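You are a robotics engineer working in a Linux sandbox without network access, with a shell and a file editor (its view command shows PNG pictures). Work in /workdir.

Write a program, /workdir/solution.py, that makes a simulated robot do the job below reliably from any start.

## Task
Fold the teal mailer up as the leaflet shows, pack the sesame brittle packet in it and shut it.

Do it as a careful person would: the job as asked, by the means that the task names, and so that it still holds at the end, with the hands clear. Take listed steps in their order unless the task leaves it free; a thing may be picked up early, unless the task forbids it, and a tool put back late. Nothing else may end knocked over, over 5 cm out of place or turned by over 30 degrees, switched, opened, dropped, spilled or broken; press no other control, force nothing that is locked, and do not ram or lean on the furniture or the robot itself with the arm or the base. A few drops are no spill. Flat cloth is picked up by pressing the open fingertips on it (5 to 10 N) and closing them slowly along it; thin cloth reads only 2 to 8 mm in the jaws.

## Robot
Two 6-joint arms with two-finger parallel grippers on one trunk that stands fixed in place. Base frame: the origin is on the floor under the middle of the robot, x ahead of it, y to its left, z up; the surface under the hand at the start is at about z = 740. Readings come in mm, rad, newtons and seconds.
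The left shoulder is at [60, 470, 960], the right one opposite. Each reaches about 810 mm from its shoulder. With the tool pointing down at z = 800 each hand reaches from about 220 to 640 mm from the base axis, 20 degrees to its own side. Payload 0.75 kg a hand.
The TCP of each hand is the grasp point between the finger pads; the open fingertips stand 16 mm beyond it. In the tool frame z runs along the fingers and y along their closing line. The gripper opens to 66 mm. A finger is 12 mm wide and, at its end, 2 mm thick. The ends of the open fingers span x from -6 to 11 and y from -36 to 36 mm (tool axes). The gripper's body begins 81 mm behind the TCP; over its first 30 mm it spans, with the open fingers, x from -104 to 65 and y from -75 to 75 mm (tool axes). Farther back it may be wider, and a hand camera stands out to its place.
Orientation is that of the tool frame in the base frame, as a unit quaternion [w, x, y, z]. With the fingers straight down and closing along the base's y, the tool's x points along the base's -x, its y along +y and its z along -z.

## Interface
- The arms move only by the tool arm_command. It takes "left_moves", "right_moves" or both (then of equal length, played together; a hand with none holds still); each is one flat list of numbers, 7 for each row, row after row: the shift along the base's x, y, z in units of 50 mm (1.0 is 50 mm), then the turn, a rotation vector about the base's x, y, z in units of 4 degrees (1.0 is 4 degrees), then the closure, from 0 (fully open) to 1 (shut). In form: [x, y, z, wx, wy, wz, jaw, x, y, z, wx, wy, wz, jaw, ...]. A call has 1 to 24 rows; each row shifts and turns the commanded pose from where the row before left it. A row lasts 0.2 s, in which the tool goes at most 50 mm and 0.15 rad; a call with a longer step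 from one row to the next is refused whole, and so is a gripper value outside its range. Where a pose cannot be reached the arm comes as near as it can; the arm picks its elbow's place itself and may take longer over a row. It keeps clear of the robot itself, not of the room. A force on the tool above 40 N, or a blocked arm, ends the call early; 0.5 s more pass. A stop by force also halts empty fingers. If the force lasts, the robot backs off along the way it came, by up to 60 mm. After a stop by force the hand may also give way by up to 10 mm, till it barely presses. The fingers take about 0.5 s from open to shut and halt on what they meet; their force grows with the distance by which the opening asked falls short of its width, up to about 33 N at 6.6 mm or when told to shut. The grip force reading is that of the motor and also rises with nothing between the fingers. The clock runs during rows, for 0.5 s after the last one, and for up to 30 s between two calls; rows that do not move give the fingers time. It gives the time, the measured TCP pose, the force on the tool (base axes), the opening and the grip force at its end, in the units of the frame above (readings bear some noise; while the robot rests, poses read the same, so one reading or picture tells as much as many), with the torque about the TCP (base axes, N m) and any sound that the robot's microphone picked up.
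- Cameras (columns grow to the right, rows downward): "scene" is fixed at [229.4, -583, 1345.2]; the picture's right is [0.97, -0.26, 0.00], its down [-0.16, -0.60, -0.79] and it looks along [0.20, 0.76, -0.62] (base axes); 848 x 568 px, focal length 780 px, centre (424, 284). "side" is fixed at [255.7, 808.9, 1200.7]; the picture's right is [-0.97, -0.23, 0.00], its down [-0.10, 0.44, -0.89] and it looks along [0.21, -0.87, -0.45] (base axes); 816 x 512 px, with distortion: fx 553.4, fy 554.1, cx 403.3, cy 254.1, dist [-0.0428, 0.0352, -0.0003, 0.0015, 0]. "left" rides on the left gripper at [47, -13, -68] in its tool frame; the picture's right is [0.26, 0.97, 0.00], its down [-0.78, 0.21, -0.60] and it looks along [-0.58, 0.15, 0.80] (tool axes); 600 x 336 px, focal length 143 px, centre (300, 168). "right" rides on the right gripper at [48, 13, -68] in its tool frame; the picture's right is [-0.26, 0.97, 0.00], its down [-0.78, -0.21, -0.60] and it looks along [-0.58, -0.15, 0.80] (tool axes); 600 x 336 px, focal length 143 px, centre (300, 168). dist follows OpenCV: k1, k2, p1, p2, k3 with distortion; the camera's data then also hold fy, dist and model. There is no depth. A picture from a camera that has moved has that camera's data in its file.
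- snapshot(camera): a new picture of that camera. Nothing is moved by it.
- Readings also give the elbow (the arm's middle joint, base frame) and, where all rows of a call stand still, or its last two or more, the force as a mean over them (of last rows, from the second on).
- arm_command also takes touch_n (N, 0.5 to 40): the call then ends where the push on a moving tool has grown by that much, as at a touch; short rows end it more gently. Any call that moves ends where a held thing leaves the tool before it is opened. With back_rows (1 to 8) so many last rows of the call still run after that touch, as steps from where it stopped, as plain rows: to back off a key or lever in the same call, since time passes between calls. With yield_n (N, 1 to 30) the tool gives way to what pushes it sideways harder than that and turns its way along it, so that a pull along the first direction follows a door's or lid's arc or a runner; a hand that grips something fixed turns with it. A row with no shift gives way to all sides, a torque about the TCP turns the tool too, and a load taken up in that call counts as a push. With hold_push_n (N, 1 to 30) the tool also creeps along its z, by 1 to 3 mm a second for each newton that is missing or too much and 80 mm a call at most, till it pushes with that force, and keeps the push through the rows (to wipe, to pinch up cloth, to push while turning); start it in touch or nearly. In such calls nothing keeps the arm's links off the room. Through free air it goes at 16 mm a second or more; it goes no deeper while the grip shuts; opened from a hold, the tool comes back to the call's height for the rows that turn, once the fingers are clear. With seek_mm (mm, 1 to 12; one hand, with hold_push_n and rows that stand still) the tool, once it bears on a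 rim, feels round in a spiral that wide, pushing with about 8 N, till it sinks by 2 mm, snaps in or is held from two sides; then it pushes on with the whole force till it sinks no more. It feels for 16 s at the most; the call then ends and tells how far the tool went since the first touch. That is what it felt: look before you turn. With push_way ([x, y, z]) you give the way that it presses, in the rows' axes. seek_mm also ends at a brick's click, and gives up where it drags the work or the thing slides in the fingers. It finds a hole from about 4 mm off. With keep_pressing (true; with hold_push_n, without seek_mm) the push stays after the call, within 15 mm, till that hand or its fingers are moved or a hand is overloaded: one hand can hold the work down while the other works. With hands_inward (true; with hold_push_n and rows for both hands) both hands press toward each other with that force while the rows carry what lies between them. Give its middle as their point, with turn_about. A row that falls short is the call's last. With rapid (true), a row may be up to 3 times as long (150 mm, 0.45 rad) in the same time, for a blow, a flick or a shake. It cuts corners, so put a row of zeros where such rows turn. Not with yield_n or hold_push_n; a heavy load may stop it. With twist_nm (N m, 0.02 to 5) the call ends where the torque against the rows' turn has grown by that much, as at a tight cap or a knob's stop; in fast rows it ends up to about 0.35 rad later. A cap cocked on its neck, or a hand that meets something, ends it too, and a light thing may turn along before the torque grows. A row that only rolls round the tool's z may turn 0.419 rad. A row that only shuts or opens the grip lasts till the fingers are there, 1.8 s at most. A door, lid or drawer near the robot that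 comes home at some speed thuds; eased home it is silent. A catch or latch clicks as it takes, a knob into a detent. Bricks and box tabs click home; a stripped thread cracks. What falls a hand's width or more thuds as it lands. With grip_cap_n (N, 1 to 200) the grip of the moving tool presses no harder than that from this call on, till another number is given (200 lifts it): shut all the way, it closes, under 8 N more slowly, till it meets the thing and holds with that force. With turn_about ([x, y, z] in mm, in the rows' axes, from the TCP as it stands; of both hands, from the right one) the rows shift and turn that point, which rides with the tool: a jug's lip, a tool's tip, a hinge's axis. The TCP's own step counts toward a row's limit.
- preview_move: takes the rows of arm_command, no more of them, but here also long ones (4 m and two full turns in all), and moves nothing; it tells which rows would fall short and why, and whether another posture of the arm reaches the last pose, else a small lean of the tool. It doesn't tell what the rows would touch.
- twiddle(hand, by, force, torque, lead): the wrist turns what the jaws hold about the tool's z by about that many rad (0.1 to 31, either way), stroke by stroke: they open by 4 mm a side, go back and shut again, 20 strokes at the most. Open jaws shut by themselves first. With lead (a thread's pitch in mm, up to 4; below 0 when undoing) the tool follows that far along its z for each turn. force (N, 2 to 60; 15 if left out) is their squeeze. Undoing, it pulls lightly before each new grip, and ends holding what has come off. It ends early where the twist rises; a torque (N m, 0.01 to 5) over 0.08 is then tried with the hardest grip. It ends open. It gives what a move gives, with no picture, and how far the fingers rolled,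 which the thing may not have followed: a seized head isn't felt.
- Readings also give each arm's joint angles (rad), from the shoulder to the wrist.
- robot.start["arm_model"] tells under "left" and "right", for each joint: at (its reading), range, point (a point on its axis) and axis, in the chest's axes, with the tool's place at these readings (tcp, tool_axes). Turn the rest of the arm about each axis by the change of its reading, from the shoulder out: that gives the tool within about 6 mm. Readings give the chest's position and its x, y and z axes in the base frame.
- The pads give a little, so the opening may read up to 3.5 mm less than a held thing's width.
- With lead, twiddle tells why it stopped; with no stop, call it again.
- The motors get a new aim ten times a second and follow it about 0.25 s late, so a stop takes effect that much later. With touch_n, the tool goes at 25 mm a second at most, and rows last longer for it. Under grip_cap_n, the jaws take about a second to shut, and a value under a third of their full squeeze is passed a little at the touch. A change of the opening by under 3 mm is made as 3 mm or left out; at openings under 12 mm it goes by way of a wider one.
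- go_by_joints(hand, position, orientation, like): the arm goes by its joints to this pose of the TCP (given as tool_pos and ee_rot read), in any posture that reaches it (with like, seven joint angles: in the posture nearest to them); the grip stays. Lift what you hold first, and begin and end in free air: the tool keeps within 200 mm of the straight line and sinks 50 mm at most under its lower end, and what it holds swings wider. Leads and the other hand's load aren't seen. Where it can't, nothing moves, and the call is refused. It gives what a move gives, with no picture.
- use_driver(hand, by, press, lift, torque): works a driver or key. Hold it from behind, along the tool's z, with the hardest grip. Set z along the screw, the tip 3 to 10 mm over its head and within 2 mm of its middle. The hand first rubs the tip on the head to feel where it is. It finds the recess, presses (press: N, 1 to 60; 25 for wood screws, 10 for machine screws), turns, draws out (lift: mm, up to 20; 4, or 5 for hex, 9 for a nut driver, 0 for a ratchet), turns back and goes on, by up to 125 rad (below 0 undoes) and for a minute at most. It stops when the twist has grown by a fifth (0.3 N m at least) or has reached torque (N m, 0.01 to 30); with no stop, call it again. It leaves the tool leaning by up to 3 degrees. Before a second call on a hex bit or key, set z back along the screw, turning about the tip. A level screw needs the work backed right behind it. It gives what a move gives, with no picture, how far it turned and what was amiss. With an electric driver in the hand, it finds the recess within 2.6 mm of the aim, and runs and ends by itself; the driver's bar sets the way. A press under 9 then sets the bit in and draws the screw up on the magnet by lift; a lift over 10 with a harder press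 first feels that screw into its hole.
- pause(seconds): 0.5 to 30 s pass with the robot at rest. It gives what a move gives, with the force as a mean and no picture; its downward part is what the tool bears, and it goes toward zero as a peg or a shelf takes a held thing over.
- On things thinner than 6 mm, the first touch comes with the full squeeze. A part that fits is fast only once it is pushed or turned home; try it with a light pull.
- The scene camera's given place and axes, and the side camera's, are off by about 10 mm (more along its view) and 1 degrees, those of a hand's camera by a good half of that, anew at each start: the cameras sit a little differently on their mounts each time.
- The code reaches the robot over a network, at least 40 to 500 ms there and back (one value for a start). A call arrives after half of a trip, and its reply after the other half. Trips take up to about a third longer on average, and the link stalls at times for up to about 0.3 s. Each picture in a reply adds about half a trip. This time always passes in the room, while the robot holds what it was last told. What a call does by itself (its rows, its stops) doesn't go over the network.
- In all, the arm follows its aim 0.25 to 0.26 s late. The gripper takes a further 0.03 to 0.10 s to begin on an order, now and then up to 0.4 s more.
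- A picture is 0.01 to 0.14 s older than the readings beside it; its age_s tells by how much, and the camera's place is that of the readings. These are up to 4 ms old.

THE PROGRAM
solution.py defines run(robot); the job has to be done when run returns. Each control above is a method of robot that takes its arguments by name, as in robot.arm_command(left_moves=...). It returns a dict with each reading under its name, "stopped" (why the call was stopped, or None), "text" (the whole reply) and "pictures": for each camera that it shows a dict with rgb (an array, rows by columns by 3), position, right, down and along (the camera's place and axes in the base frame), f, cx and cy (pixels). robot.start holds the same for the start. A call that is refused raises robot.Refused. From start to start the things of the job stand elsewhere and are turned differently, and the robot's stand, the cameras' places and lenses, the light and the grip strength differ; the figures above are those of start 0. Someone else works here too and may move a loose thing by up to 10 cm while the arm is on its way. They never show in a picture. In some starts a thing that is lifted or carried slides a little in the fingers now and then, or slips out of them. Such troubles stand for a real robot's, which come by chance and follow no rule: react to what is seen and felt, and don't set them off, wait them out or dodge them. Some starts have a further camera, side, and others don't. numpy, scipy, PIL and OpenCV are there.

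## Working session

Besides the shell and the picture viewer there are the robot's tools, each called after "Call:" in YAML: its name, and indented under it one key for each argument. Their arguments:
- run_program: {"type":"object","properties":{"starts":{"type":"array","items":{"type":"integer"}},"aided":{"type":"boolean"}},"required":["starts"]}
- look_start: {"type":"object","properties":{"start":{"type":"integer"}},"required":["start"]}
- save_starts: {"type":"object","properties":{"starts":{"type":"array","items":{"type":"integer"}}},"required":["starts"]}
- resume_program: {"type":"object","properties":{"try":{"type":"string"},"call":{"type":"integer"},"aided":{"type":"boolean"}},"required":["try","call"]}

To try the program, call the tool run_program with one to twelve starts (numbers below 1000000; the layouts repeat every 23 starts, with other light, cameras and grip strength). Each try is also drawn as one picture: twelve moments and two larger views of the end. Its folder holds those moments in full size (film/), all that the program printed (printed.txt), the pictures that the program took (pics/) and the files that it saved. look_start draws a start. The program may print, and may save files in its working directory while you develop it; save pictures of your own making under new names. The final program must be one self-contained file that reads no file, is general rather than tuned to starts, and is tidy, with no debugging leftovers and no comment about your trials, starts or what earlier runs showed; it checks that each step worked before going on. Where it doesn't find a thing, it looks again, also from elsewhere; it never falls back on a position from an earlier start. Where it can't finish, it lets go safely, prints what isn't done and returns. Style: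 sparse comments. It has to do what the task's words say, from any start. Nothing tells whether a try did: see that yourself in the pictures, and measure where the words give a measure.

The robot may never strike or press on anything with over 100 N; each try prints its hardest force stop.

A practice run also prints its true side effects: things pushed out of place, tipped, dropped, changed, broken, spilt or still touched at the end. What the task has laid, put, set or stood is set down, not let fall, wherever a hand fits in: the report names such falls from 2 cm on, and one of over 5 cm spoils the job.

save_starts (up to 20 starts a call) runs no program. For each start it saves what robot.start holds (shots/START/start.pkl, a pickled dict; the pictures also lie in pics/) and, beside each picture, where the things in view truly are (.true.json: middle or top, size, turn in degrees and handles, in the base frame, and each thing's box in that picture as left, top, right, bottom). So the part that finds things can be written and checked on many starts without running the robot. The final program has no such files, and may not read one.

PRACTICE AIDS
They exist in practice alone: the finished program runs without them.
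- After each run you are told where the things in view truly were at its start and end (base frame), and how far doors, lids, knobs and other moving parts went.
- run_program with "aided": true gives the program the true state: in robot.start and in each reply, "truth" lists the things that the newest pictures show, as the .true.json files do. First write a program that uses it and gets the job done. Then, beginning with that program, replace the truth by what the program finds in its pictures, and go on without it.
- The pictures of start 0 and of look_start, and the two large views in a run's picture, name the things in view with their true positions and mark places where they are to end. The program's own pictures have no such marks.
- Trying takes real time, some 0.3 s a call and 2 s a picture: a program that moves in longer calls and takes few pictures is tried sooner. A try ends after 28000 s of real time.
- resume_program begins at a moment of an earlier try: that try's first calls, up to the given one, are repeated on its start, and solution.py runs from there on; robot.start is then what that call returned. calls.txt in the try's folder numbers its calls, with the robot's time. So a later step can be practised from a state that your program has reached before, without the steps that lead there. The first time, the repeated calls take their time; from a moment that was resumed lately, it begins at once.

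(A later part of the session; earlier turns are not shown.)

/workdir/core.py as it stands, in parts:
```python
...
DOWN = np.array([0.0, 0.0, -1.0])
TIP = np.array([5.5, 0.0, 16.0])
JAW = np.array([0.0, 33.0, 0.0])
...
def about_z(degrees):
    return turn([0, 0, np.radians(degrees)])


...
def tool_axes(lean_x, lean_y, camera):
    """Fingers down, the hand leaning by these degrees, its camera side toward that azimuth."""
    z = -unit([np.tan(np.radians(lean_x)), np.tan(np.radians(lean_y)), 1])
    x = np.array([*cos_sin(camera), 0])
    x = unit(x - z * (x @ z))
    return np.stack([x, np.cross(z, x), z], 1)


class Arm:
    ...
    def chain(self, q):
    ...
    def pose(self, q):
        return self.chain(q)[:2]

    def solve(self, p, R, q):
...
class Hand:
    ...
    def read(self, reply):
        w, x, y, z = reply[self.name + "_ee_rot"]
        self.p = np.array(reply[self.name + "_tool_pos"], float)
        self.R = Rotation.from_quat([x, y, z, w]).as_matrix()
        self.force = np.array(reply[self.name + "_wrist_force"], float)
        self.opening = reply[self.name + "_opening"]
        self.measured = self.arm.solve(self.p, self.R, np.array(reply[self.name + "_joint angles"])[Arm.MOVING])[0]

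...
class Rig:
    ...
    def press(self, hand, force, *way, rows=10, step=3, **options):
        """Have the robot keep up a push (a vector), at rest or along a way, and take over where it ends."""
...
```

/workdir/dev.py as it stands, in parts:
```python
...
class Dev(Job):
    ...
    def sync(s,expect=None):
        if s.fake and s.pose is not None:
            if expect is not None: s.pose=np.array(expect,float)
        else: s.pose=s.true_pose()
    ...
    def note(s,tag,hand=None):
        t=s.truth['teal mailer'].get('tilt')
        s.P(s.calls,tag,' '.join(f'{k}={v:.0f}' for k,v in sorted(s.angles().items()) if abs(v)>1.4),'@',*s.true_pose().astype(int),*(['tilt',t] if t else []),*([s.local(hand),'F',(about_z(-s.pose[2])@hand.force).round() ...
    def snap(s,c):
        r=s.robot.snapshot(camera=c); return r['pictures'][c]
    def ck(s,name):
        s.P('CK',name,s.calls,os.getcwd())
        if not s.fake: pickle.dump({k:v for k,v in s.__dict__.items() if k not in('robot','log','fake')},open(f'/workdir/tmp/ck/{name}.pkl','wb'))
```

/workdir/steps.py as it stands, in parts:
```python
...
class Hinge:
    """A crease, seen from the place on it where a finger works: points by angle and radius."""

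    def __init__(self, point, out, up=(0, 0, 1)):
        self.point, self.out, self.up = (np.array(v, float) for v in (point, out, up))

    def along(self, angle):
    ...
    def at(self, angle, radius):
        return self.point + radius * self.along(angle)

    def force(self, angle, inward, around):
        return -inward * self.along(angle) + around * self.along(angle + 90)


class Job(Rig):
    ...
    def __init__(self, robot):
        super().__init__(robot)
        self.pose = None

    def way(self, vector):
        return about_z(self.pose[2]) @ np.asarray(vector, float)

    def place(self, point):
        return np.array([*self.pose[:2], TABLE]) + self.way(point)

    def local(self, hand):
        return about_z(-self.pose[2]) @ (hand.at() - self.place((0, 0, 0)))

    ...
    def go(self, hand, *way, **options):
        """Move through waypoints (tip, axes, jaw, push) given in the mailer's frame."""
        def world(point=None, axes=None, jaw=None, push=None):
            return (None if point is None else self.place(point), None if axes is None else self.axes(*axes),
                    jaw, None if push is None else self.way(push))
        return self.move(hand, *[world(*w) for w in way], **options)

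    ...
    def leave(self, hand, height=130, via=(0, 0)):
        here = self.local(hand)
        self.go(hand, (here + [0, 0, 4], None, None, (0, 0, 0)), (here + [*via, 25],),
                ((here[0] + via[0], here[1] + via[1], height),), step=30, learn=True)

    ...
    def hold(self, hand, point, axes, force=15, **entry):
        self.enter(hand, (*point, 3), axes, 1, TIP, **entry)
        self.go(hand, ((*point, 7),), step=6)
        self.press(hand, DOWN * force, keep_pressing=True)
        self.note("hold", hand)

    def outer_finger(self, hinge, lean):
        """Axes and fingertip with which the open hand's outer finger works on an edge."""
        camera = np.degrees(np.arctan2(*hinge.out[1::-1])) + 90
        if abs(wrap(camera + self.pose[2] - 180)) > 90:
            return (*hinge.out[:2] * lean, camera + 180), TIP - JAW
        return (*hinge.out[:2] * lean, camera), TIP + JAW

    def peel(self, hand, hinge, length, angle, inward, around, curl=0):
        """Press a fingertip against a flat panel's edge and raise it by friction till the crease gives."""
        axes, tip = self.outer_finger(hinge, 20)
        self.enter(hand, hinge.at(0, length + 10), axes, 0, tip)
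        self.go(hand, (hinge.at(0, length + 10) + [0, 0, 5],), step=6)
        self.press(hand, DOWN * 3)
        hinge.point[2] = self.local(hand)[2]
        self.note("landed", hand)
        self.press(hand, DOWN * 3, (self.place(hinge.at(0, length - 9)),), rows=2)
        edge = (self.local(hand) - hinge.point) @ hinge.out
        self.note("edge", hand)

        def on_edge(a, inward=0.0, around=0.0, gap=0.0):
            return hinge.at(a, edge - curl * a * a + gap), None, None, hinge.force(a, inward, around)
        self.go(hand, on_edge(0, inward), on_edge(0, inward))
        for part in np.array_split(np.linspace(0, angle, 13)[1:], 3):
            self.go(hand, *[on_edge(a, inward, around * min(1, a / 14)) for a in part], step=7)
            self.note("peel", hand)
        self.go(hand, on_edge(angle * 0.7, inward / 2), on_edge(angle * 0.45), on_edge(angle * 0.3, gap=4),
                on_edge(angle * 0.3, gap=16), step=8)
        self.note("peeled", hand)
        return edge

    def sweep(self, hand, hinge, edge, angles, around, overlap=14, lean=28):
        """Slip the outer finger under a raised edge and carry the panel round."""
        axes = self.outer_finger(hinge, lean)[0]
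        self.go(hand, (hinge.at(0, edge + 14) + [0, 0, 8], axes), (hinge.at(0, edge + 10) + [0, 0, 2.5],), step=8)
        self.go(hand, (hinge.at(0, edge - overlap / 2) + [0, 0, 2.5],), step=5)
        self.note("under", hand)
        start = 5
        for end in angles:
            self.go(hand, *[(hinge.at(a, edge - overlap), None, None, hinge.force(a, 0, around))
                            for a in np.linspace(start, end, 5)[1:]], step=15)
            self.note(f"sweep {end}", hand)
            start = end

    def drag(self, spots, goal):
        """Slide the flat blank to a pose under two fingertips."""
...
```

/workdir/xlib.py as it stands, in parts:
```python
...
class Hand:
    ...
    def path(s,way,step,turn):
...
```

```bash
cd /workdir; python3 - <<'E'
s=open('dev.py').read()
s=s.replace("([s.local(hand),'F',(about_z(-s.pose[2])@hand.force).round().astype(int)] if hand else [])","([s.local(hand),'F',s.net(hand),'max',*[int(np.linalg.norm(h.force)) for h in s.hands]] if hand else [])")
s=s.replace("    def snap(","""    def net(s,h):
        p,R,A,P=h.arm.chain(h.measured); J=np.c_[np.cross(A,p-P)/1000,A]; r=np.hypot(*(P[4]-P[1])[:2])
        w=np.linalg.solve(J,np.array([2.8,9+.024*r,7.3,3.5,4.7,3.5])/1000*h.STIFFNESS*h.sense)
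        return (about_z(-s.pose[2])@(-h.force-w[:3])).round().astype(int)
    def snap(""")
open('dev.py','w').write(s)
s=open('steps.py').read()
s=s.replace("hinge.at(0, length - 9)","hinge.at(0, length - 6)")
open('steps.py','w').write(s)
E
cat > solution.py <<'E'
import sys; sys.path.insert(0,'/workdir')
from dev import *
def run(robot):
    j=Dev(robot,'c'); L,R=j.hands
    j.hold(L,(-30,20),(0,40,180),10); j.sync()
    j.peel(R,Hinge((-30,-54,0),(0,-1,0)),54,42,11,6.5)
    j.leave(R); j.leave(L); j.sync(); j.note('front'); j.ck('d')
    j.go(L,((30,200,130),))
    j.hold(R,(35,25),(0,-40,180),10); j.sync()
    h=Hinge((35,54,0),(0,1,0)); e=j.peel(L,h,206.3,33,7,1.8,1/250)
    j.leave(R,height=90); j.hold(R,(125,-15),(12,-42,180),14,height=90); j.ck('e')
    j.sweep(L,h,e,(30,60,90,120,140,160,170),1.8)
    j.snap('scene')
    j.go(L,*[(h.at(a,e-14+d),None,None,(0,0,0)) for a,d in ((150,0),(130,0),(110,0),(90,0),(75,5),(75,40))]); j.note('back',L)
    j.leave(R); j.ck('f')
E
python3 dry.py 19
```

```text
call 58 line [12] {'left ik/sing': 1.4}Traceback (most recent call last):
  File "/workdir/dry.py", line 52, in <module>
    f=Fake(int(sys.argv[1])); runpy.run_path('/workdir/solution.py')['run'](f); print('dry ok',f.n)
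                              ~~~~~~~~~~~~~~~~~~~~~~~~~~~~~~~~~~~~~~~~~~~~~^^^
  File "/workdir/solution.py", line 12, in run
    j.sweep(L,h,e,(30,60,90,120,140,160,170),1.8)
    ~~~~~~~^^^^^^^^^^^^^^^^^^^^^^^^^^^^^^^^^^^^^^
  File "/workdir/steps.py", line 109, in sweep
    self.go(hand, *[(hinge.at(a, edge - overlap), None, None, hinge.force(a, 0, around))
    ~~~~~~~^^^^^^^^^^^^^^^^^^^^^^^^^^^^^^^^^^^^^^^^^^^^^^^^^^^^^^^^^^^^^^^^^^^^^^^^^^^^^
                    for a in np.linspace(start, end, 5)[1:]], step=15)
                    ^^^^^^^^^^^^^^^^^^^^^^^^^^^^^^^^^^^^^^^^^^^^^^^^^^
  File "/workdir/steps.py", line 45, in go
    return self.move(hand, *[world(*w) for w in way], **options)
           ~~~~~~~~~^^^^^^^^^^^^^^^^^^^^^^^^^^^^^^^^^^^^^^^^^^^^
  File "/workdir/core.py", line 216, in move
    return self.play({hand: hand.line(way, step)}, **options)
                            ~~~~~~~~~^^^^^^^^^^^
  File "/workdir/core.py", line 156, in line
    raise Trouble(f"the {self.name} arm cannot reach {np.round(new[0])}")
core.Trouble: the left arm cannot reach [417. -68. 836.]
```

```bash
cd /workdir; python3 - <<'E'
s=open('steps.py').read()
s=s.replace('''            self.go(hand, *[(hinge.at(a, edge - overlap), None, None, hinge.force(a, 0, around))
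''','''            self.go(hand, *[(hinge.at(a, edge - overlap - spiral * a / 180),
                             self.outer_finger(hinge, np.interp(a, (90, 160), (lean, last_lean)))[0],
                             None, hinge.force(a, 0, around))
''').replace("overlap=14, lean=28):","overlap=14, lean=28, last_lean=28, spiral=0):")
open('steps.py','w').write(s)
s=open('solution.py').read()
s=s.replace("170),1.8)","170),1.8,last_lean=50,spiral=30)").replace("j.go(L,*[(h.at(a,e-14+d),None,None,(0,0,0)) for a,d in ((150,0),(130,0),(110,0),(90,0),(75,5),(75,40))])","j.go(L,*[(h.at(a,e-14+d),j.outer_finger(h,l)[0],None,(0,0,0)) for a,d,l in ((150,-25,45),(130,-20,40),(110,-10,35),(90,0,28),(75,5,28),(75,40,28))])")
open('solution.py','w').write(s)
E
python3 dry.py 19
```

```text
call 59 line [12] {'hands': -5.16}
call 60 line [12] {'hands': -5.86}
call 62 line [14] {'hands': -4.7}
dry ok 63
```

```bash
cd /workdir; python3 - <<'E'
s=open('steps.py').read()
s=s.replace('''    def __init__(self, point, out, up=(0, 0, 1)):
        self.point, self.out, self.up = (np.array(v, float) for v in (point, out, up))
''','''    def __init__(self, point, out, up=(0, 0, 1), camera=0):
        self.point, self.out, self.up = (np.array(v, float) for v in (point, out, up))
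        self.camera = camera
''')
i=s.index('        camera = np.degrees('); k=s.index('    def peel(')
s=s[:i]+'''        side = np.sign(tool_axes(0, 0, hinge.camera)[:, 1] @ hinge.out)
        return (*hinge.out[:2] * lean, hinge.camera), TIP + side * JAW

'''+s[k:]
open('steps.py','w').write(s)
s=open('solution.py').read()
s=s.replace("Hinge((-30,-54,0),(0,-1,0))","Hinge((-30,-54,0),(0,-1,0),camera=180)").replace("Hinge((35,54,0),(0,1,0))","Hinge((30,54,0),(0,1,0),camera=10)").replace("(35,25)","(30,25)").replace("(12,-42,180)","(16,-42,180)").replace("camera=10","camera=0")
open('solution.py','w').write(s)
E
python3 dry.py 19
```

```text
Traceback (most recent call last):
  File "/workdir/dry.py", line 52, in <module>
    f=Fake(int(sys.argv[1])); runpy.run_path('/workdir/solution.py')['run'](f); print('dry ok',f.n)
                              ~~~~~~~~~~~~~~~~~~~~~~~~~~~~~~~~~~~~~~~~~~~~~^^^
  File "/workdir/solution.py", line 10, in run
    h=Hinge((30,54,0),(0,1,0),camera=0); e=j.peel(L,h,206.3,33,7,1.8,1/250)
                                           ~~~~~~^^^^^^^^^^^^^^^^^^^^^^^^^^
  File "/workdir/steps.py", line 80, in peel
    self.enter(hand, hinge.at(0, length + 10), axes, 0, tip)
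    ~~~~~~~~~~^^^^^^^^^^^^^^^^^^^^^^^^^^^^^^^^^^^^^^^^^^^^^^
  File "/workdir/steps.py", line 53, in enter
    self.play({hand: hand.swing(self.place(high), self.axes(*axes), jaw)})
                     ~~~~~~~~~~^^^^^^^^^^^^^^^^^^^^^^^^^^^^^^^^^^^^^^^^^
  File "/workdir/core.py", line 165, in swing
    raise Trouble(f"the {self.name} arm cannot reach {np.round(tip)}")
core.Trouble: the left arm cannot reach [483. 300. 870.]
```

```bash
cd /workdir; sed -i 's/Hinge((30,54,0),(0,1,0),camera=0)/Hinge((5,54,0),(0,1,0),camera=180)/; s/(30,25)/(5,25)/' solution.py; python3 dry.py 19
```

```text
call 49 line [11] {'right ik/sing': 1.01}
call 59 line [12] {'hands': -6.51}
call 60 line [12] {'hands': -6.6}
call 62 line [14] {'hands': -5.86}
call 63 line [15] {'right ik/sing': 1.31}
dry ok 63
```

```bash
cd /workdir; cat > solution.py <<'E'
import sys; sys.path.insert(0,'/workdir')
from dev import *
def run(robot):
    j=Dev(robot,'c'); L,R=j.hands
    j.hold(L,(-30,20),(0,40,180),10); j.sync()
    j.peel(R,Hinge((-30,-54,0),(0,-1,0),camera=180),54,42,11,6.5)
    j.leave(R); j.leave(L); j.sync(); j.note('front'); j.ck('d')
    j.go(L,((0,200,130),))
    j.hold(R,(0,15),(0,-42,180),10); j.sync()
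    h=Hinge((0,54,0),(0,1,0),camera=180); e=j.peel(L,h,206.3,33,7,1.8,1/250)
    j.ck('e')
    j.sweep(L,h,e,(30,60,90,110),1.8)
    j.snap('scene')
    j.go(L,*[(h.at(a,e-14+d),None,None,(0,0,0)) for a,d in ((90,0),(70,0),(50,0),(40,5),(40,40))]); j.note('back',L)
    j.leave(R); j.ck('f')
E
python3 dry.py 19
```

```text
dry ok 55
```

Call:
resume_program:
  try: "runs/027_start19"
  call: 15
  aided: true

```text
start 19: the program ran to its end; ended at 115 s after 40 calls; force stops 0; side effects: none; picture: runs/028_start19/film.png
truly, at the start (base frame, mm): teal mailer middle [420.0, -13.0, 741.0], turned 4.0 degrees; sesame brittle packet middle [466.0, -183.0, 753.0], turned -156.0 degrees; teal mailer inside top [420.0, -9.0, 743.0], turned 4.0 degrees; pleated sleeve middle [505.0, -400.0, 782.0], turned 90.0 degrees; carbon cartridge middle [395.0, -365.0, 776.0], turned 90.0 degrees; teal mailer left lid wing middle [315.0, 141.0, 741.0], turned to 0.0 degrees (shut 90.0, open 0.0); teal mailer left back ear middle [309.0, 59.0, 741.0], turned to 0.0 degrees (shut 90.0, open 0.0); teal mailer lid middle [409.0, 146.0, 741.0], turned to -0.0 degrees (shut 90.0, open 0.0); teal mailer back wall middle [414.0, 67.0, 741.0], turned to -0.0 degrees (shut 90.0, open 0.0); teal mailer tuck flap middle [404.0, 221.0, 741.0], turned to -0.0 degrees (shut 90.0, open 0.0); teal mailer left outer wall middle [308.0, -21.0, 741.0], turned to -0.0 degrees (shut 90.0, open 0.0); teal mailer left wall top middle [278.0, -23.0, 741.0], turned to 0.0 degrees (shut 90.0, open 0.0); teal mailer left inner wall middle [249.0, -25.0, 741.0], turned to 0.0 degrees (shut 90.0, open 0.0); teal mailer right lid wing middle [502.0, 154.0, 741.0], turned to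 0.0 degrees (shut 90.0, open 0.0); teal mailer right back ear middle [520.0, 73.0, 741.0], turned to 0.0 degrees (shut 90.0, open 0.0); filter lever middle [286.0, -360.0, 749.0], turned -120.0 degrees
truly, at the end (base frame, mm): teal mailer middle [401.0, 40.0, 741.0], turned -11.0 degrees; sesame brittle packet middle [466.0, -183.0, 753.0], turned -156.0 degrees; teal mailer inside top [401.0, 44.0, 743.0], turned -11.0 degrees; teal mailer back wall middle [416.0, 119.0, 741.0], turned to 0.0 degrees (shut 90.0, open 0.0); teal mailer front wall middle [385.0, -39.0, 742.0], turned to 0.1 degrees (shut 90.0, open 0.0); teal mailer right outer wall middle [511.0, 19.0, 742.0], turned to 0.1 degrees (shut 90.0, open 0.0); teal mailer left outer wall middle [290.0, 61.0, 742.0], turned to 0.2 degrees (shut 90.0, open 0.0); teal mailer right back ear middle [520.0, 98.0, 742.0], turned to 0.1 degrees (shut 90.0, open 0.0); teal mailer right front ear middle [490.0, -58.0, 742.0], turned to 0.0 degrees (shut 90.0, open 0.0); teal mailer tuck flap middle [445.0, 270.0, 742.0], turned to 0.0 degrees (shut 90.0, open 0.0); teal mailer right wall top middle [540.0, 13.0, 742.0], turned to 0.0 degrees (shut 90.0, open 0.0); teal mailer left back ear middle [312.0, 138.0, 742.0], turned to 0.1 degrees (shut 90.0, open 0.0); teal mailer lid middle [431.0, 197.0, 742.0], turned to 0.0 degrees (shut 90.0, open 0.0); teal mailer left front ear middle [282.0, -18.0, 742.0], turned to 0.0 degrees (shut 90.0, open 0.0); teal mailer left wall top middle [261.0, 67.0, 742.0], turned to -0.0 degrees (shut 90.0, open 0.0); teal mailer right lid wing middle [523.0, 180.0, 742.0], turned to 0.1 degrees (shut 90.0, open 0.0)
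truly, parts that move: teal mailer left lid wing turns from 90 (shut) to 0 (open) degrees: 0 at the start, 0 to 0.1 on the way, 0.1 at the end; teal mailer left back ear turns from 90 (shut) to 0 (open) degrees: 0 at the start, 0 to 0.1 on the way, 0.1 at the end; teal mailer lid turns from 90 (shut) to 0 (open) degrees: -0 at the start, -0 to -0 on the way, 0 at the end; teal mailer back wall turns from 90 (shut) to 0 (open) degrees: -0 at the start, -0 to 0.2 on the way, 0 at the end; teal mailer tuck flap turns from 90 (shut) to 0 (open) degrees: -0 at the start, -0 to 0.1 on the way, 0 at the end; teal mailer left outer wall turns from 90 (shut) to 0 (open) degrees: -0 at the start, -0 to 0.3 on the way, 0.2 at the end; teal mailer left wall top turns from 90 (shut) to 0 (open) degrees: 0 at the start, 0 to 0 on the way, -0 at the end; teal mailer left inner wall turns from 90 (shut) to 0 (open) degrees: 0 at the start, 0 to 0 on the way, -0 at the end
```

```bash
cd /workdir; ./lg
```

```text
19 hold  @ 402 40 -11 [-29.   20.2   0.7] F [-19  10   1] max 14 5
23 landed  @ 402 40 -11 [ -30.7 -121.6    0.3] F [0 0 5] max 13 6
24 edge  @ 402 40 -11 [ -27.2 -108.3    0.4] F [-3 -3 -2] max 14 22
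26 peel F=5 @ 402 42 -10 [ -26.6 -102.3   14.8] F [ 2  2 -2] max 15 9
27 peel  @ 402 42 -10 [-29.7 -87.5  36.1] F [ 2  2 -5] max 11 6
28 peel  @ 402 42 -10 [-30.1 -82.6  42.8] F [ -5 -13   6] max 12 12
29 peeled  @ 402 42 -10 [ -28.8 -123.    14.1] F [ 3  9 -2] max 11 14
31 front  @ 402 42 -11
CK d 31 /workdir/runs/028_start19
36 hold  @ 402 42 -11 [ 5.  14.   2.7] F [-15 -20   2] max 5 13
40 landed  @ 402 42 -11 [ -2.9 269.7  -0.1] F [5 1 7] max 6 14
41 edge  @ 402 42 -11 [  1.5 262.9  -0.3] F [-6 -4  0] max 18 14
43 peel  @ 402 42 -11 [  0.6 249.3  43.1] F [ 3  1 -7] max 5 15
44 peel  @ 402 42 -11 [  0.6 236.9  79.6] F [ 2  0 -7] max 5 14
45 peel  @ 402 42 -11 [ -0.6 216.6 112.5] F [ 3  0 -5] max 5 14
46 peeled  @ 402 42 -11 [  1.4 273.8  40.7] F [10 -2 -5] max 10 14
CK e 46 /workdir/runs/028_start19
48 under  @ 402 42 -11 [  2.1 256.    3. ] F [-12   2   8] max 7 15
49 sweep 30  @ 402 42 -11 [  2.  220.6 101.5] F [ 3 -1 -6] max 6 14
50 sweep 60  @ 402 42 -11 [  1.4 148.6 171.1] F [-13   4   2] max 10 13
51 sweep 90  @ 402 42 -11 [  0.5  51.7 195.4] F [-15  10   0] max 11 14
52 sweep 110  @ 402 42 -11 [  3.3 -16.5 183.6] F [-29  23  -3] max 3 14
54 back  @ 402 42 -11 [  1.4 232.7 152.6] F [ 4 -3 -5] max 5 14
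CK f 55 /workdir/runs/028_start19
```

```bash
cd /workdir; python3 - <<'E'
s=open('dev.py').read()
i=s.index("    def net("); k=s.index("    def snap(")
s=s[:i]+"    def net(s,h): return (about_z(-s.pose[2])@h.force).round().astype(int)\n"+s[k:]
open('dev.py','w').write(s)
s=open('steps.py').read()
s=s.replace('''        self.press(hand, DOWN * 3, (self.place(hinge.at(0, length - 6)),), rows=2)
''','''        self.press(hand, DOWN * 3, (self.place(hinge.at(0, length - 4)),), rows=0)
        self.note("slid", hand)
        self.press(hand, DOWN * 3.5 + self.way(hinge.force(0, inward, 0)))
''').replace('''        self.go(hand, on_edge(0, inward), on_edge(0, inward))
''','''        self.go(hand, on_edge(0, inward), on_edge(0, inward))
        self.note("loaded", hand)
''').replace("np.array_split(np.linspace(0, angle, 13)[1:], 3)","np.array_split(np.linspace(0, angle, 13)[1:], 6)")
open('steps.py','w').write(s)
s=open('solution.py').read()
s=s.replace("(-30,20),(0,40,180),10","(-30,-5),(0,42,180),11").replace("54,42,11,6.5","54,42,13,6.5")
open('solution.py','w').write(s)
E
python3 dry.py 19
```

```text
call 16 line [5] {'hands': 1.78}
call 17 line [5] {'hands': 1.78}
dry ok 63
```

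Call:
resume_program:
  try: "runs/027_start19"
  call: 15
  aided: true

```text
start 19: the program ran to its end; ended at 125 s after 48 calls; force stops 0; side effects: none; picture: runs/029_start19/film.png
truly, at the start (base frame, mm): teal mailer middle [420.0, -13.0, 741.0], turned 4.0 degrees; sesame brittle packet middle [466.0, -183.0, 753.0], turned -156.0 degrees; teal mailer inside top [420.0, -9.0, 743.0], turned 4.0 degrees; pleated sleeve middle [505.0, -400.0, 782.0], turned 90.0 degrees; carbon cartridge middle [395.0, -365.0, 776.0], turned 90.0 degrees; teal mailer left lid wing middle [315.0, 141.0, 741.0], turned to 0.0 degrees (shut 90.0, open 0.0); teal mailer left back ear middle [309.0, 59.0, 741.0], turned to 0.0 degrees (shut 90.0, open 0.0); teal mailer lid middle [409.0, 146.0, 741.0], turned to -0.0 degrees (shut 90.0, open 0.0); teal mailer back wall middle [414.0, 67.0, 741.0], turned to -0.0 degrees (shut 90.0, open 0.0); teal mailer tuck flap middle [404.0, 221.0, 741.0], turned to -0.0 degrees (shut 90.0, open 0.0); teal mailer left outer wall middle [308.0, -21.0, 741.0], turned to -0.0 degrees (shut 90.0, open 0.0); teal mailer left wall top middle [278.0, -23.0, 741.0], turned to 0.0 degrees (shut 90.0, open 0.0); teal mailer left inner wall middle [249.0, -25.0, 741.0], turned to 0.0 degrees (shut 90.0, open 0.0); teal mailer right lid wing middle [502.0, 154.0, 741.0], turned to 0.0 degrees (shut 90.0, open 0.0); teal mailer right back ear middle [520.0, 73.0, 741.0], turned to 0.0 degrees (shut 90.0, open 0.0); filter lever middle [286.0, -360.0, 749.0], turned -120.0 degrees
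truly, at the end (base frame, mm): teal mailer middle [402.0, 42.0, 741.0], turned -11.0 degrees; sesame brittle packet middle [466.0, -183.0, 753.0], turned -156.0 degrees; teal mailer inside top [403.0, 46.0, 743.0], turned -11.0 degrees; teal mailer back wall middle [417.0, 122.0, 742.0], turned to 0.3 degrees (shut 90.0, open 0.0); teal mailer front wall middle [387.0, -36.0, 742.0], turned to 0.1 degrees (shut 90.0, open 0.0); teal mailer right outer wall middle [513.0, 22.0, 742.0], turned to 0.0 degrees (shut 90.0, open 0.0); teal mailer left outer wall middle [291.0, 63.0, 742.0], turned to 0.3 degrees (shut 90.0, open 0.0); teal mailer tuck flap middle [445.0, 273.0, 742.0], turned to 0.9 degrees (shut 90.0, open 0.0); teal mailer right back ear middle [521.0, 101.0, 742.0], turned to 0.1 degrees (shut 90.0, open 0.0); teal mailer right front ear middle [492.0, -55.0, 742.0], turned to 0.0 degrees (shut 90.0, open 0.0); teal mailer lid middle [431.0, 199.0, 742.0], turned to -0.4 degrees (shut 90.0, open 0.0); teal mailer right wall top middle [542.0, 16.0, 742.0], turned to -0.0 degrees (shut 90.0, open 0.0); teal mailer left back ear middle [312.0, 140.0, 742.0], turned to 0.1 degrees (shut 90.0, open 0.0); teal mailer left front ear middle [283.0, -16.0, 742.0], turned to 0.0 degrees (shut 90.0, open 0.0); teal mailer left wall top middle [262.0, 68.0, 742.0], turned to -0.0 degrees (shut 90.0, open 0.0); teal mailer right lid wing middle [523.0, 183.0, 742.0], turned to 0.1 degrees (shut 90.0, open 0.0)
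truly, parts that move: teal mailer left lid wing turns from 90 (shut) to 0 (open) degrees: 0 at the start, 0 to 0.1 on the way, 0.1 at the end; teal mailer left back ear turns from 90 (shut) to 0 (open) degrees: 0 at the start, 0 to 0.1 on the way, 0.1 at the end; teal mailer lid turns from 90 (shut) to 0 (open) degrees: -0 at the start, -0.5 to 9.2 on the way, -0.4 at the end; teal mailer back wall turns from 90 (shut) to 0 (open) degrees: -0 at the start, -0 to 9.5 on the way, 0.3 at the end; teal mailer tuck flap turns from 90 (shut) to 0 (open) degrees: -0 at the start, -0 to 2.4 on the way, 0.9 at the end; teal mailer left outer wall turns from 90 (shut) to 0 (open) degrees: -0 at the start, -0 to 0.4 on the way, 0.3 at the end; teal mailer left wall top turns from 90 (shut) to 0 (open) degrees: 0 at the start, 0 to 0 on the way, -0 at the end; teal mailer left inner wall turns from 90 (shut) to 0 (open) degrees: 0 at the start, 0 to 0 on the way, -0 at the end
```

```bash
cd /workdir; ./lg
```

```text
19 hold  @ 402 40 -11 [-30.2  -5.2   0.6] F [ 3  0 15] max 15 5
23 landed  @ 402 40 -11 [ -31.9 -121.6    0.3] F [-3 -5  6] max 14 8
24 slid  @ 402 40 -11 [ -28.5 -111.4    0.5] F [ -8 -21  15] max 15 26
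25 edge  @ 402 41 -11 [ -28.5 -105.2    0.1] F [ -7 -25   7] max 15 27
26 loaded  @ 403 42 -11 [ -28.  -103.5    0.4] F [ 6  1 -5] max 17 7
27 peel F=5 @ 403 43 -10 [ -27.6 -102.2    5.1] F [ 2 -7 -8] max 19 10
28 peel  @ 404 44 -10 [-27.3 -98.2  14.5] F [ 4  3 -8] max 17 9
29 peel  @ 404 44 -10 [-29.6 -85.5  30.9] F [-1 -2 -6] max 15 6
30 peel  @ 404 44 -10 [-30.7 -84.5  32.5] F [ 0 -2 -7] max 15 7
31 peel  @ 404 44 -10 [-31.5 -81.8  38.1] F [ 0 -4 -6] max 15 6
32 peel  @ 404 44 -10 [-32.3 -80.9  39.2] F [-4 -9  2] max 14 10
33 peeled  @ 404 44 -10 [ -29.4 -122.    13.1] F [ 6 12 -5] max 15 14
35 front  @ 403 45 -10
CK d 35 /workdir/runs/029_start19
40 hold  @ 403 45 -10 [ 3.3 14.6  2.8] F [ 4  5 12] max 5 13
44 landed  @ 403 45 -10 [ -4.5 268.2  -0.1] F [-4  0  6] max 7 15
45 slid  @ 403 45 -10 [ -2.6 264.6  -0.1] F [-15   9  11] max 20 14
46 edge  @ 403 45 -10 [ -2.4 263.8  -0.4] F [ 3  8 16] max 17 13
47 loaded  @ 403 45 -10 [ -1.4 259.9  -0. ] F [-10   4   5] max 11 15
48 peel B=3 lid=3 @ 403 45 -10 [ -1.6 256.6  20.4] F [ 0  2 -7] max 7 15
49 peel B=7 lid=6 @ 403 45 -10 [ -1.3 253.5  40.8] F [ 0  3 -6] max 6 14
50 peel B=10 T=2 lid=9 @ 403 45 -10 [ -1.4 248.3  59.3] F [-1  3 -6] max 6 14
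51 peel  @ 403 45 -10 [ -2.6 236.1  78.4] F [-1  1 -6] max 5 14
52 peel  @ 403 45 -10 [ -2.4 227.9  94.7] F [ 0  0 -6] max 5 13
53 peel  @ 403 45 -10 [ -2.7 216.9 111. ] F [ 0  0 -5] max 5 15
54 peeled  @ 402 44 -10 [ -0.9 274.5  38.3] F [10 -1 -6] max 11 13
CK e 54 /workdir/runs/029_start19
56 under  @ 402 44 -10 [ -0.2 257.8   0.7] F [-9  3  4] max 10 14
57 sweep 30  @ 402 44 -10 [  0.2 221.3  98.6] F [-2  1 -6] max 5 14
58 sweep 60  @ 402 44 -10 [ -0.5 148.6 168.4] F [-9  3  0] max 9 14
59 sweep 90  @ 402 44 -10 [ -0.9  49.5 192.6] F [-10   6  -2] max 12 13
60 sweep 110  @ 402 44 -10 [ -0.5 -16.9 181. ] F [-10   8  -2] max 13 13
62 back  @ 402 44 -10 [ -0.1 232.4 149.8] F [ 0  0 -5] max 5 13
CK f 63 /workdir/runs/029_start19
```

```bash
cd /workdir; python3 - <<'E'
s=open('steps.py').read()
i=s.index('        self.press(hand, DOWN * 3, (self'); k=s.index('    def sweep(')
s=s[:i]+'''        self.press(hand, DOWN * 3, (self.place(hinge.at(0, length - 6)),), rows=0)
        self.press(hand, DOWN * 2.5 + self.way(hinge.force(0, inward, 0)), rows=8)
        edge = (self.local(hand) - hinge.point) @ hinge.out
        self.note("edge", hand)

        def on_edge(a, inward=0.0, around=0.0, gap=0.0):
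            return hinge.at(a, edge + gap), None, None, hinge.force(a, inward, around)
        self.go(hand, *[on_edge(a, inward, around * min(1, a / 14)) for a in np.linspace(0, angle, 11)[1:]], step=20)
        self.note("peel", hand)
        self.go(hand, on_edge(angle * 0.7, inward / 2), on_edge(angle * 0.45), on_edge(angle * 0.25, gap=4),
                on_edge(angle * 0.25, gap=18), step=12)
        self.note("peeled", hand)
        return edge

'''+s[k:]
s=s.replace("inward, around, curl=0)","inward, around)")
open('steps.py','w').write(s)
E
cat > solution.py <<'E'
import sys; sys.path.insert(0,'/workdir')
from dev import *
def run(robot):
    j=Dev(robot,'c'); L,R=j.hands
    j.go(L,((0,200,130),))
    j.hold(R,(0,-66),(0,-42,180),13); j.sync()
    h=Hinge((0,107,0),(0,1,0),camera=180); e=j.peel(L,h,153.3,38,11,2)
    j.ck('d'); z=h.point[2]
    h=Hinge((0,-54,z),(0,1,0),camera=180); j.sweep(L,h,e+161,(25,45,65,80),1.2,overlap=16,spiral=20)
    j.snap('scene')
    j.go(L,*[(h.at(a,e+161-18),None,None,(0,0,0)) for a in (70,60,50)]); j.note('down',L)
    j.leave(R,height=110,via=(0,-20)); j.note('free',L)
    j.go(L,*[(h.at(a,e+161-16),None,None,(0,0,0)) for a in (40,30,20,10,5)]); j.note('down',L)
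    j.go(L,((0,280,20),)); j.note('rest',L); j.ck('e')
    j.hold(R,(0,10),(0,-25,180),10); j.sync()
    h=Hinge((0,54,z),(0,1,0),camera=180); j.sweep(L,h,e+53,(30,60,90),1.8)
    j.snap('scene')
    j.go(L,*[(h.at(a,e+53-14+d),None,None,(0,0,0)) for a,d in ((70,0),(50,0),(35,5),(35,40))]); j.note('back',L)
    j.leave(R); j.ck('f')
E
python3 dry.py 19
```

```text
dry ok 51
```

```bash
cd /workdir; sed -i 's/j.hold(R,(0,10),(0,-25,180),10)/j.hold(R,(0,-8),(0,-33,180),10)/' solution.py; python3 dry.py 19
```

```text
dry ok 51
```

Call:
resume_program:
  try: "runs/027_start19"
  call: 15
  aided: true

```text
start 19: the program ran to its end; ended at 107 s after 36 calls; force stops 0; side effects: none; picture: runs/030_start19/film.png
truly, at the start (base frame, mm): teal mailer middle [420.0, -13.0, 741.0], turned 4.0 degrees; sesame brittle packet middle [466.0, -183.0, 753.0], turned -156.0 degrees; teal mailer inside top [420.0, -9.0, 743.0], turned 4.0 degrees; pleated sleeve middle [505.0, -400.0, 782.0], turned 90.0 degrees; carbon cartridge middle [395.0, -365.0, 776.0], turned 90.0 degrees; teal mailer left lid wing middle [315.0, 141.0, 741.0], turned to 0.0 degrees (shut 90.0, open 0.0); teal mailer left back ear middle [309.0, 59.0, 741.0], turned to 0.0 degrees (shut 90.0, open 0.0); teal mailer lid middle [409.0, 146.0, 741.0], turned to -0.0 degrees (shut 90.0, open 0.0); teal mailer back wall middle [414.0, 67.0, 741.0], turned to -0.0 degrees (shut 90.0, open 0.0); teal mailer tuck flap middle [404.0, 221.0, 741.0], turned to -0.0 degrees (shut 90.0, open 0.0); teal mailer left outer wall middle [308.0, -21.0, 741.0], turned to -0.0 degrees (shut 90.0, open 0.0); teal mailer left wall top middle [278.0, -23.0, 741.0], turned to 0.0 degrees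 (shut 90.0, open 0.0); teal mailer left inner wall middle [249.0, -25.0, 741.0], turned to 0.0 degrees (shut 90.0, open 0.0); teal mailer right lid wing middle [502.0, 154.0, 741.0], turned to 0.0 degrees (shut 90.0, open 0.0); teal mailer right back ear middle [520.0, 73.0, 741.0], turned to 0.0 degrees (shut 90.0, open 0.0); filter lever middle [286.0, -360.0, 749.0], turned -120.0 degrees
truly, at the end (base frame, mm): teal mailer middle [397.0, 21.0, 741.0], turned -11.0 degrees; sesame brittle packet middle [466.0, -183.0, 753.0], turned -156.0 degrees; teal mailer inside top [397.0, 25.0, 743.0], turned -11.0 degrees; teal mailer tuck flap middle [434.0, 212.0, 853.0], turned to 1.4 degrees (shut 90.0, open 0.0); teal mailer lid middle [423.0, 158.0, 803.0], turned to 12.5 degrees (shut 90.0, open 0.0); teal mailer back wall middle [411.0, 97.0, 755.0], turned to 29.4 degrees (shut 90.0, open 0.0); teal mailer front wall middle [382.0, -55.0, 753.0], turned to 27.1 degrees (shut 90.0, open 0.0); teal mailer right lid wing middle [515.0, 141.0, 803.0], turned to 0.1 degrees (shut 90.0, open 0.0); teal mailer left lid wing middle [331.0, 176.0, 803.0], turned to 0.1 degrees (shut 90.0, open 0.0); teal mailer right outer wall middle [507.0, 0.0, 742.0], turned to 0.0 degrees (shut 90.0, open 0.0); teal mailer right back ear middle [515.0, 75.0, 754.0], turned to 0.0 degrees (shut 90.0, open 0.0); teal mailer left outer wall middle [286.0, 43.0, 742.0], turned to 0.0 degrees (shut 90.0, open 0.0); teal mailer right front ear middle [486.0, -74.0, 753.0], turned to -0.0 degrees (shut 90.0, open 0.0); teal mailer left back ear middle [307.0, 116.0, 754.0], turned to 0.0 degrees (shut 90.0, open 0.0); teal mailer left front ear middle [278.0, -34.0, 753.0], turned to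 0.2 degrees (shut 90.0, open 0.0); teal mailer right wall top middle [536.0, -6.0, 742.0], turned to 0.1 degrees (shut 90.0, open 0.0)
truly, parts that move: teal mailer left lid wing turns from 90 (shut) to 0 (open) degrees: 0 at the start, 0 to 0.1 on the way, 0.1 at the end; teal mailer left back ear turns from 90 (shut) to 0 (open) degrees: 0 at the start, 0 to 0.1 on the way, 0 at the end; teal mailer lid turns from 90 (shut) to 0 (open) degrees: -0 at the start, -0 to 28.8 on the way, 12.5 at the end; teal mailer back wall turns from 90 (shut) to 0 (open) degrees: -0 at the start, -0.5 to 68.7 on the way, 29.4 at the end; teal mailer tuck flap turns from 90 (shut) to 0 (open) degrees: -0 at the start, -0 to 6.4 on the way, 1.4 at the end; teal mailer left outer wall turns from 90 (shut) to 0 (open) degrees: -0 at the start, -0.2 to 4.1 on the way, 0 at the end; teal mailer left wall top turns from 90 (shut) to 0 (open) degrees: 0 at the start, 0 to 0.1 on the way, 0.1 at the end; teal mailer left inner wall turns from 90 (shut) to 0 (open) degrees: 0 at the start, 0 to 0 on the way, 0 at the end
```

```bash
cd /workdir; ./lg
```

```text
20 hold  @ 402 40 -11 [  3.5 -66.5   2.5] F [ 1  4 15] max 6 15
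24 landed  @ 402 40 -11 [ -2.7 271.4  -0.4] F [-2  0  6] max 6 19
26 edge  @ 402 39 -11 [  2.5 262.1  -0.1] F [-4 13 14] max 19 17
27 peel B=8 T=6 lid=26 @ 401 39 -11 [  2.1 227.1  96.8] F [ 1  8 -2] max 8 17
28 peeled lid=8 @ 401 39 -11 [  0.2 276.   29.2] F [ 9 -2 -5] max 10 18
CK d 28 /workdir/runs/030_start19
30 under lid=8 @ 401 39 -11 [  2.3 252.7   2. ] F [-9  1  3] max 9 18
31 sweep 25 B=9 F=11 T=2 lid=19 o+=2 o-=2 @ 401 38 -11 tilt 11 [  0.5 213.8 126.7] F [ 0  0 -6] max 6 18
32 sweep 45 B=12 F=27 T=2 lid=22 o+=3 o-=3 @ 400 33 -11 tilt 27 [  1.1 153.4 210.1] F [ 0  1 -6] max 5 18
33 sweep 65 B=12 F=45 T=2 lid=25 o+=4 o-=4 @ 398 23 -11 tilt 45 [  0.7  69.3 265.8] F [-11   7  -5] max 13 17
34 sweep 80 B=14 F=57 T=3 lid=27 o+=3 o-=2 @ 396 14 -11 tilt 58 [  0.1  -4.8 287.4] F [-14  11  -7] max 19 19
36 down B=5 F=39 T=2 lid=16 o+=3 o-=2 @ 399 27 -11 tilt 39 [  1.  135.3 229.3] F [13 -4  2] max 13 18
37 free B=2 F=30 T=2 lid=13 @ 396 12 -11 tilt 39 [  0.9 135.6 229.5] F [10 -3  1] max 10 5
38 down F=27 lid=8 @ 398 22 -11 [  0.4 243.9  26.9] F [ 2 -1  3] max 4 5
39 rest F=27 lid=8 @ 398 22 -11 [ -0.2 277.8  20.7] F [ 2 -1  3] max 3 5
CK e 39 /workdir/runs/030_start19
43 hold F=27 lid=8 @ 398 22 -11 [-1.1 -5.8  3. ] F [ 5  7 12] max 3 14
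45 under F=27 lid=8 @ 398 22 -11 [  2.2 253.5   3.1] F [-7  2  4] max 7 15
46 sweep 30 B=13 F=27 T=3 lid=25 @ 398 22 -11 [  1.6 220.5  98.8] F [ 0  1 -7] max 6 14
47 sweep 60 B=39 F=27 T=3 lid=29 @ 398 22 -11 [  1.6 149.8 168.8] F [-10   4  -2] max 11 14
48 sweep 90 B=69 F=27 T=3 lid=29 @ 398 22 -11 [  1.7  52.6 194.5] F [-11   8  -3] max 13 13
50 back B=30 F=27 lid=13 @ 398 22 -11 [  2.1 244.1 134.6] F [ 0  0 -5] max 5 12
CK f 51 /workdir/runs/030_start19
```

```bash
cd /workdir; cat > solution.py <<'E'
import sys; sys.path.insert(0,'/workdir')
from dev import *
def run(robot):
    j=Dev(robot,'c'); L,R=j.hands
    goal=np.array([375,55,-40.])
    for k in range(3):
        d=goal-j.pose
        if np.abs(d/[10,10,4]).max()<1: break
        j.drag({L:((-45,165),(-10,15,200)),R:((110,-10),(10,-20,200))},j.pose+1.25*d)
        j.snap('scene'); j.sync(goal); j.note('drag')
    j.leave(L); j.leave(R); j.ck('c2')
    j.go(L,((0,200,130),))
    j.hold(R,(10,-66),(15,-30,200),13); j.sync()
    h=Hinge((10,107,0),(0,1,0),camera=180); e=j.peel(L,h,153.3,38,11,2)
    z=h.point[2]
    h=Hinge((10,-54,z),(0,1,0),camera=180); j.sweep(L,h,e+161,(40,75),1.2,overlap=16,spiral=20)
    j.go(L,*[(h.at(a,e+161-18),None,None,(0,0,0)) for a in (65,55,45)]); j.note('down',L)
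    j.leave(R,height=110,via=(0,-20)); j.note('free',L)
    j.go(L,*[(h.at(a,e+161-16),None,None,(0,0,0)) for a in (35,25,15,8,5)],((10,280,20),)); j.sync(); j.note('rest',L); j.ck('e')
    j.hold(R,(125,-5),(38,-20,-90),13,height=90); j.sync()
    h=Hinge((30,54,z),(0,1,0),camera=180); j.sweep(L,h,e+53,(45,90,130,155,168,175),1.8,last_lean=40,spiral=50)
    j.snap('scene')
    j.go(L,*[(h.at(a,e+53-14+d),j.outer_finger(h,l)[0],None,(0,0,0)) for a,d,l in ((150,-40,40),(130,-30,35),(110,-10,28),(90,0,20),(75,5,15),(75,40,10))]); j.note('back',L)
    j.leave(R); j.ck('f')
E
python3 dry.py 19
```

```text
Traceback (most recent call last):
  File "/workdir/dry.py", line 52, in <module>
    f=Fake(int(sys.argv[1])); runpy.run_path('/workdir/solution.py')['run'](f); print('dry ok',f.n)
                              ~~~~~~~~~~~~~~~~~~~~~~~~~~~~~~~~~~~~~~~~~~~~~^^^
  File "/workdir/solution.py", line 9, in run
    j.drag({L:((-45,165),(-10,15,200)),R:((110,-10),(10,-20,200))},j.pose+1.25*d)
    ~~~~~~^^^^^^^^^^^^^^^^^^^^^^^^^^^^^^^^^^^^^^^^^^^^^^^^^^^^^^^^^^^^^^^^^^^^^^^
  File "/workdir/steps.py", line 117, in drag
    self.enter(hand, (*point, 3), axes, 1, TIP, height=70)
    ~~~~~~~~~~^^^^^^^^^^^^^^^^^^^^^^^^^^^^^^^^^^^^^^^^^^^^
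  File "/workdir/steps.py", line 53, in enter
    self.play({hand: hand.swing(self.place(high), self.axes(*axes), jaw)})
                     ~~~~~~~~~~^^^^^^^^^^^^^^^^^^^^^^^^^^^^^^^^^^^^^^^^^
  File "/workdir/core.py", line 165, in swing
    raise Trouble(f"the {self.name} arm cannot reach {np.round(tip)}")
core.Trouble: the right arm cannot reach [508.   9. 810.]
```

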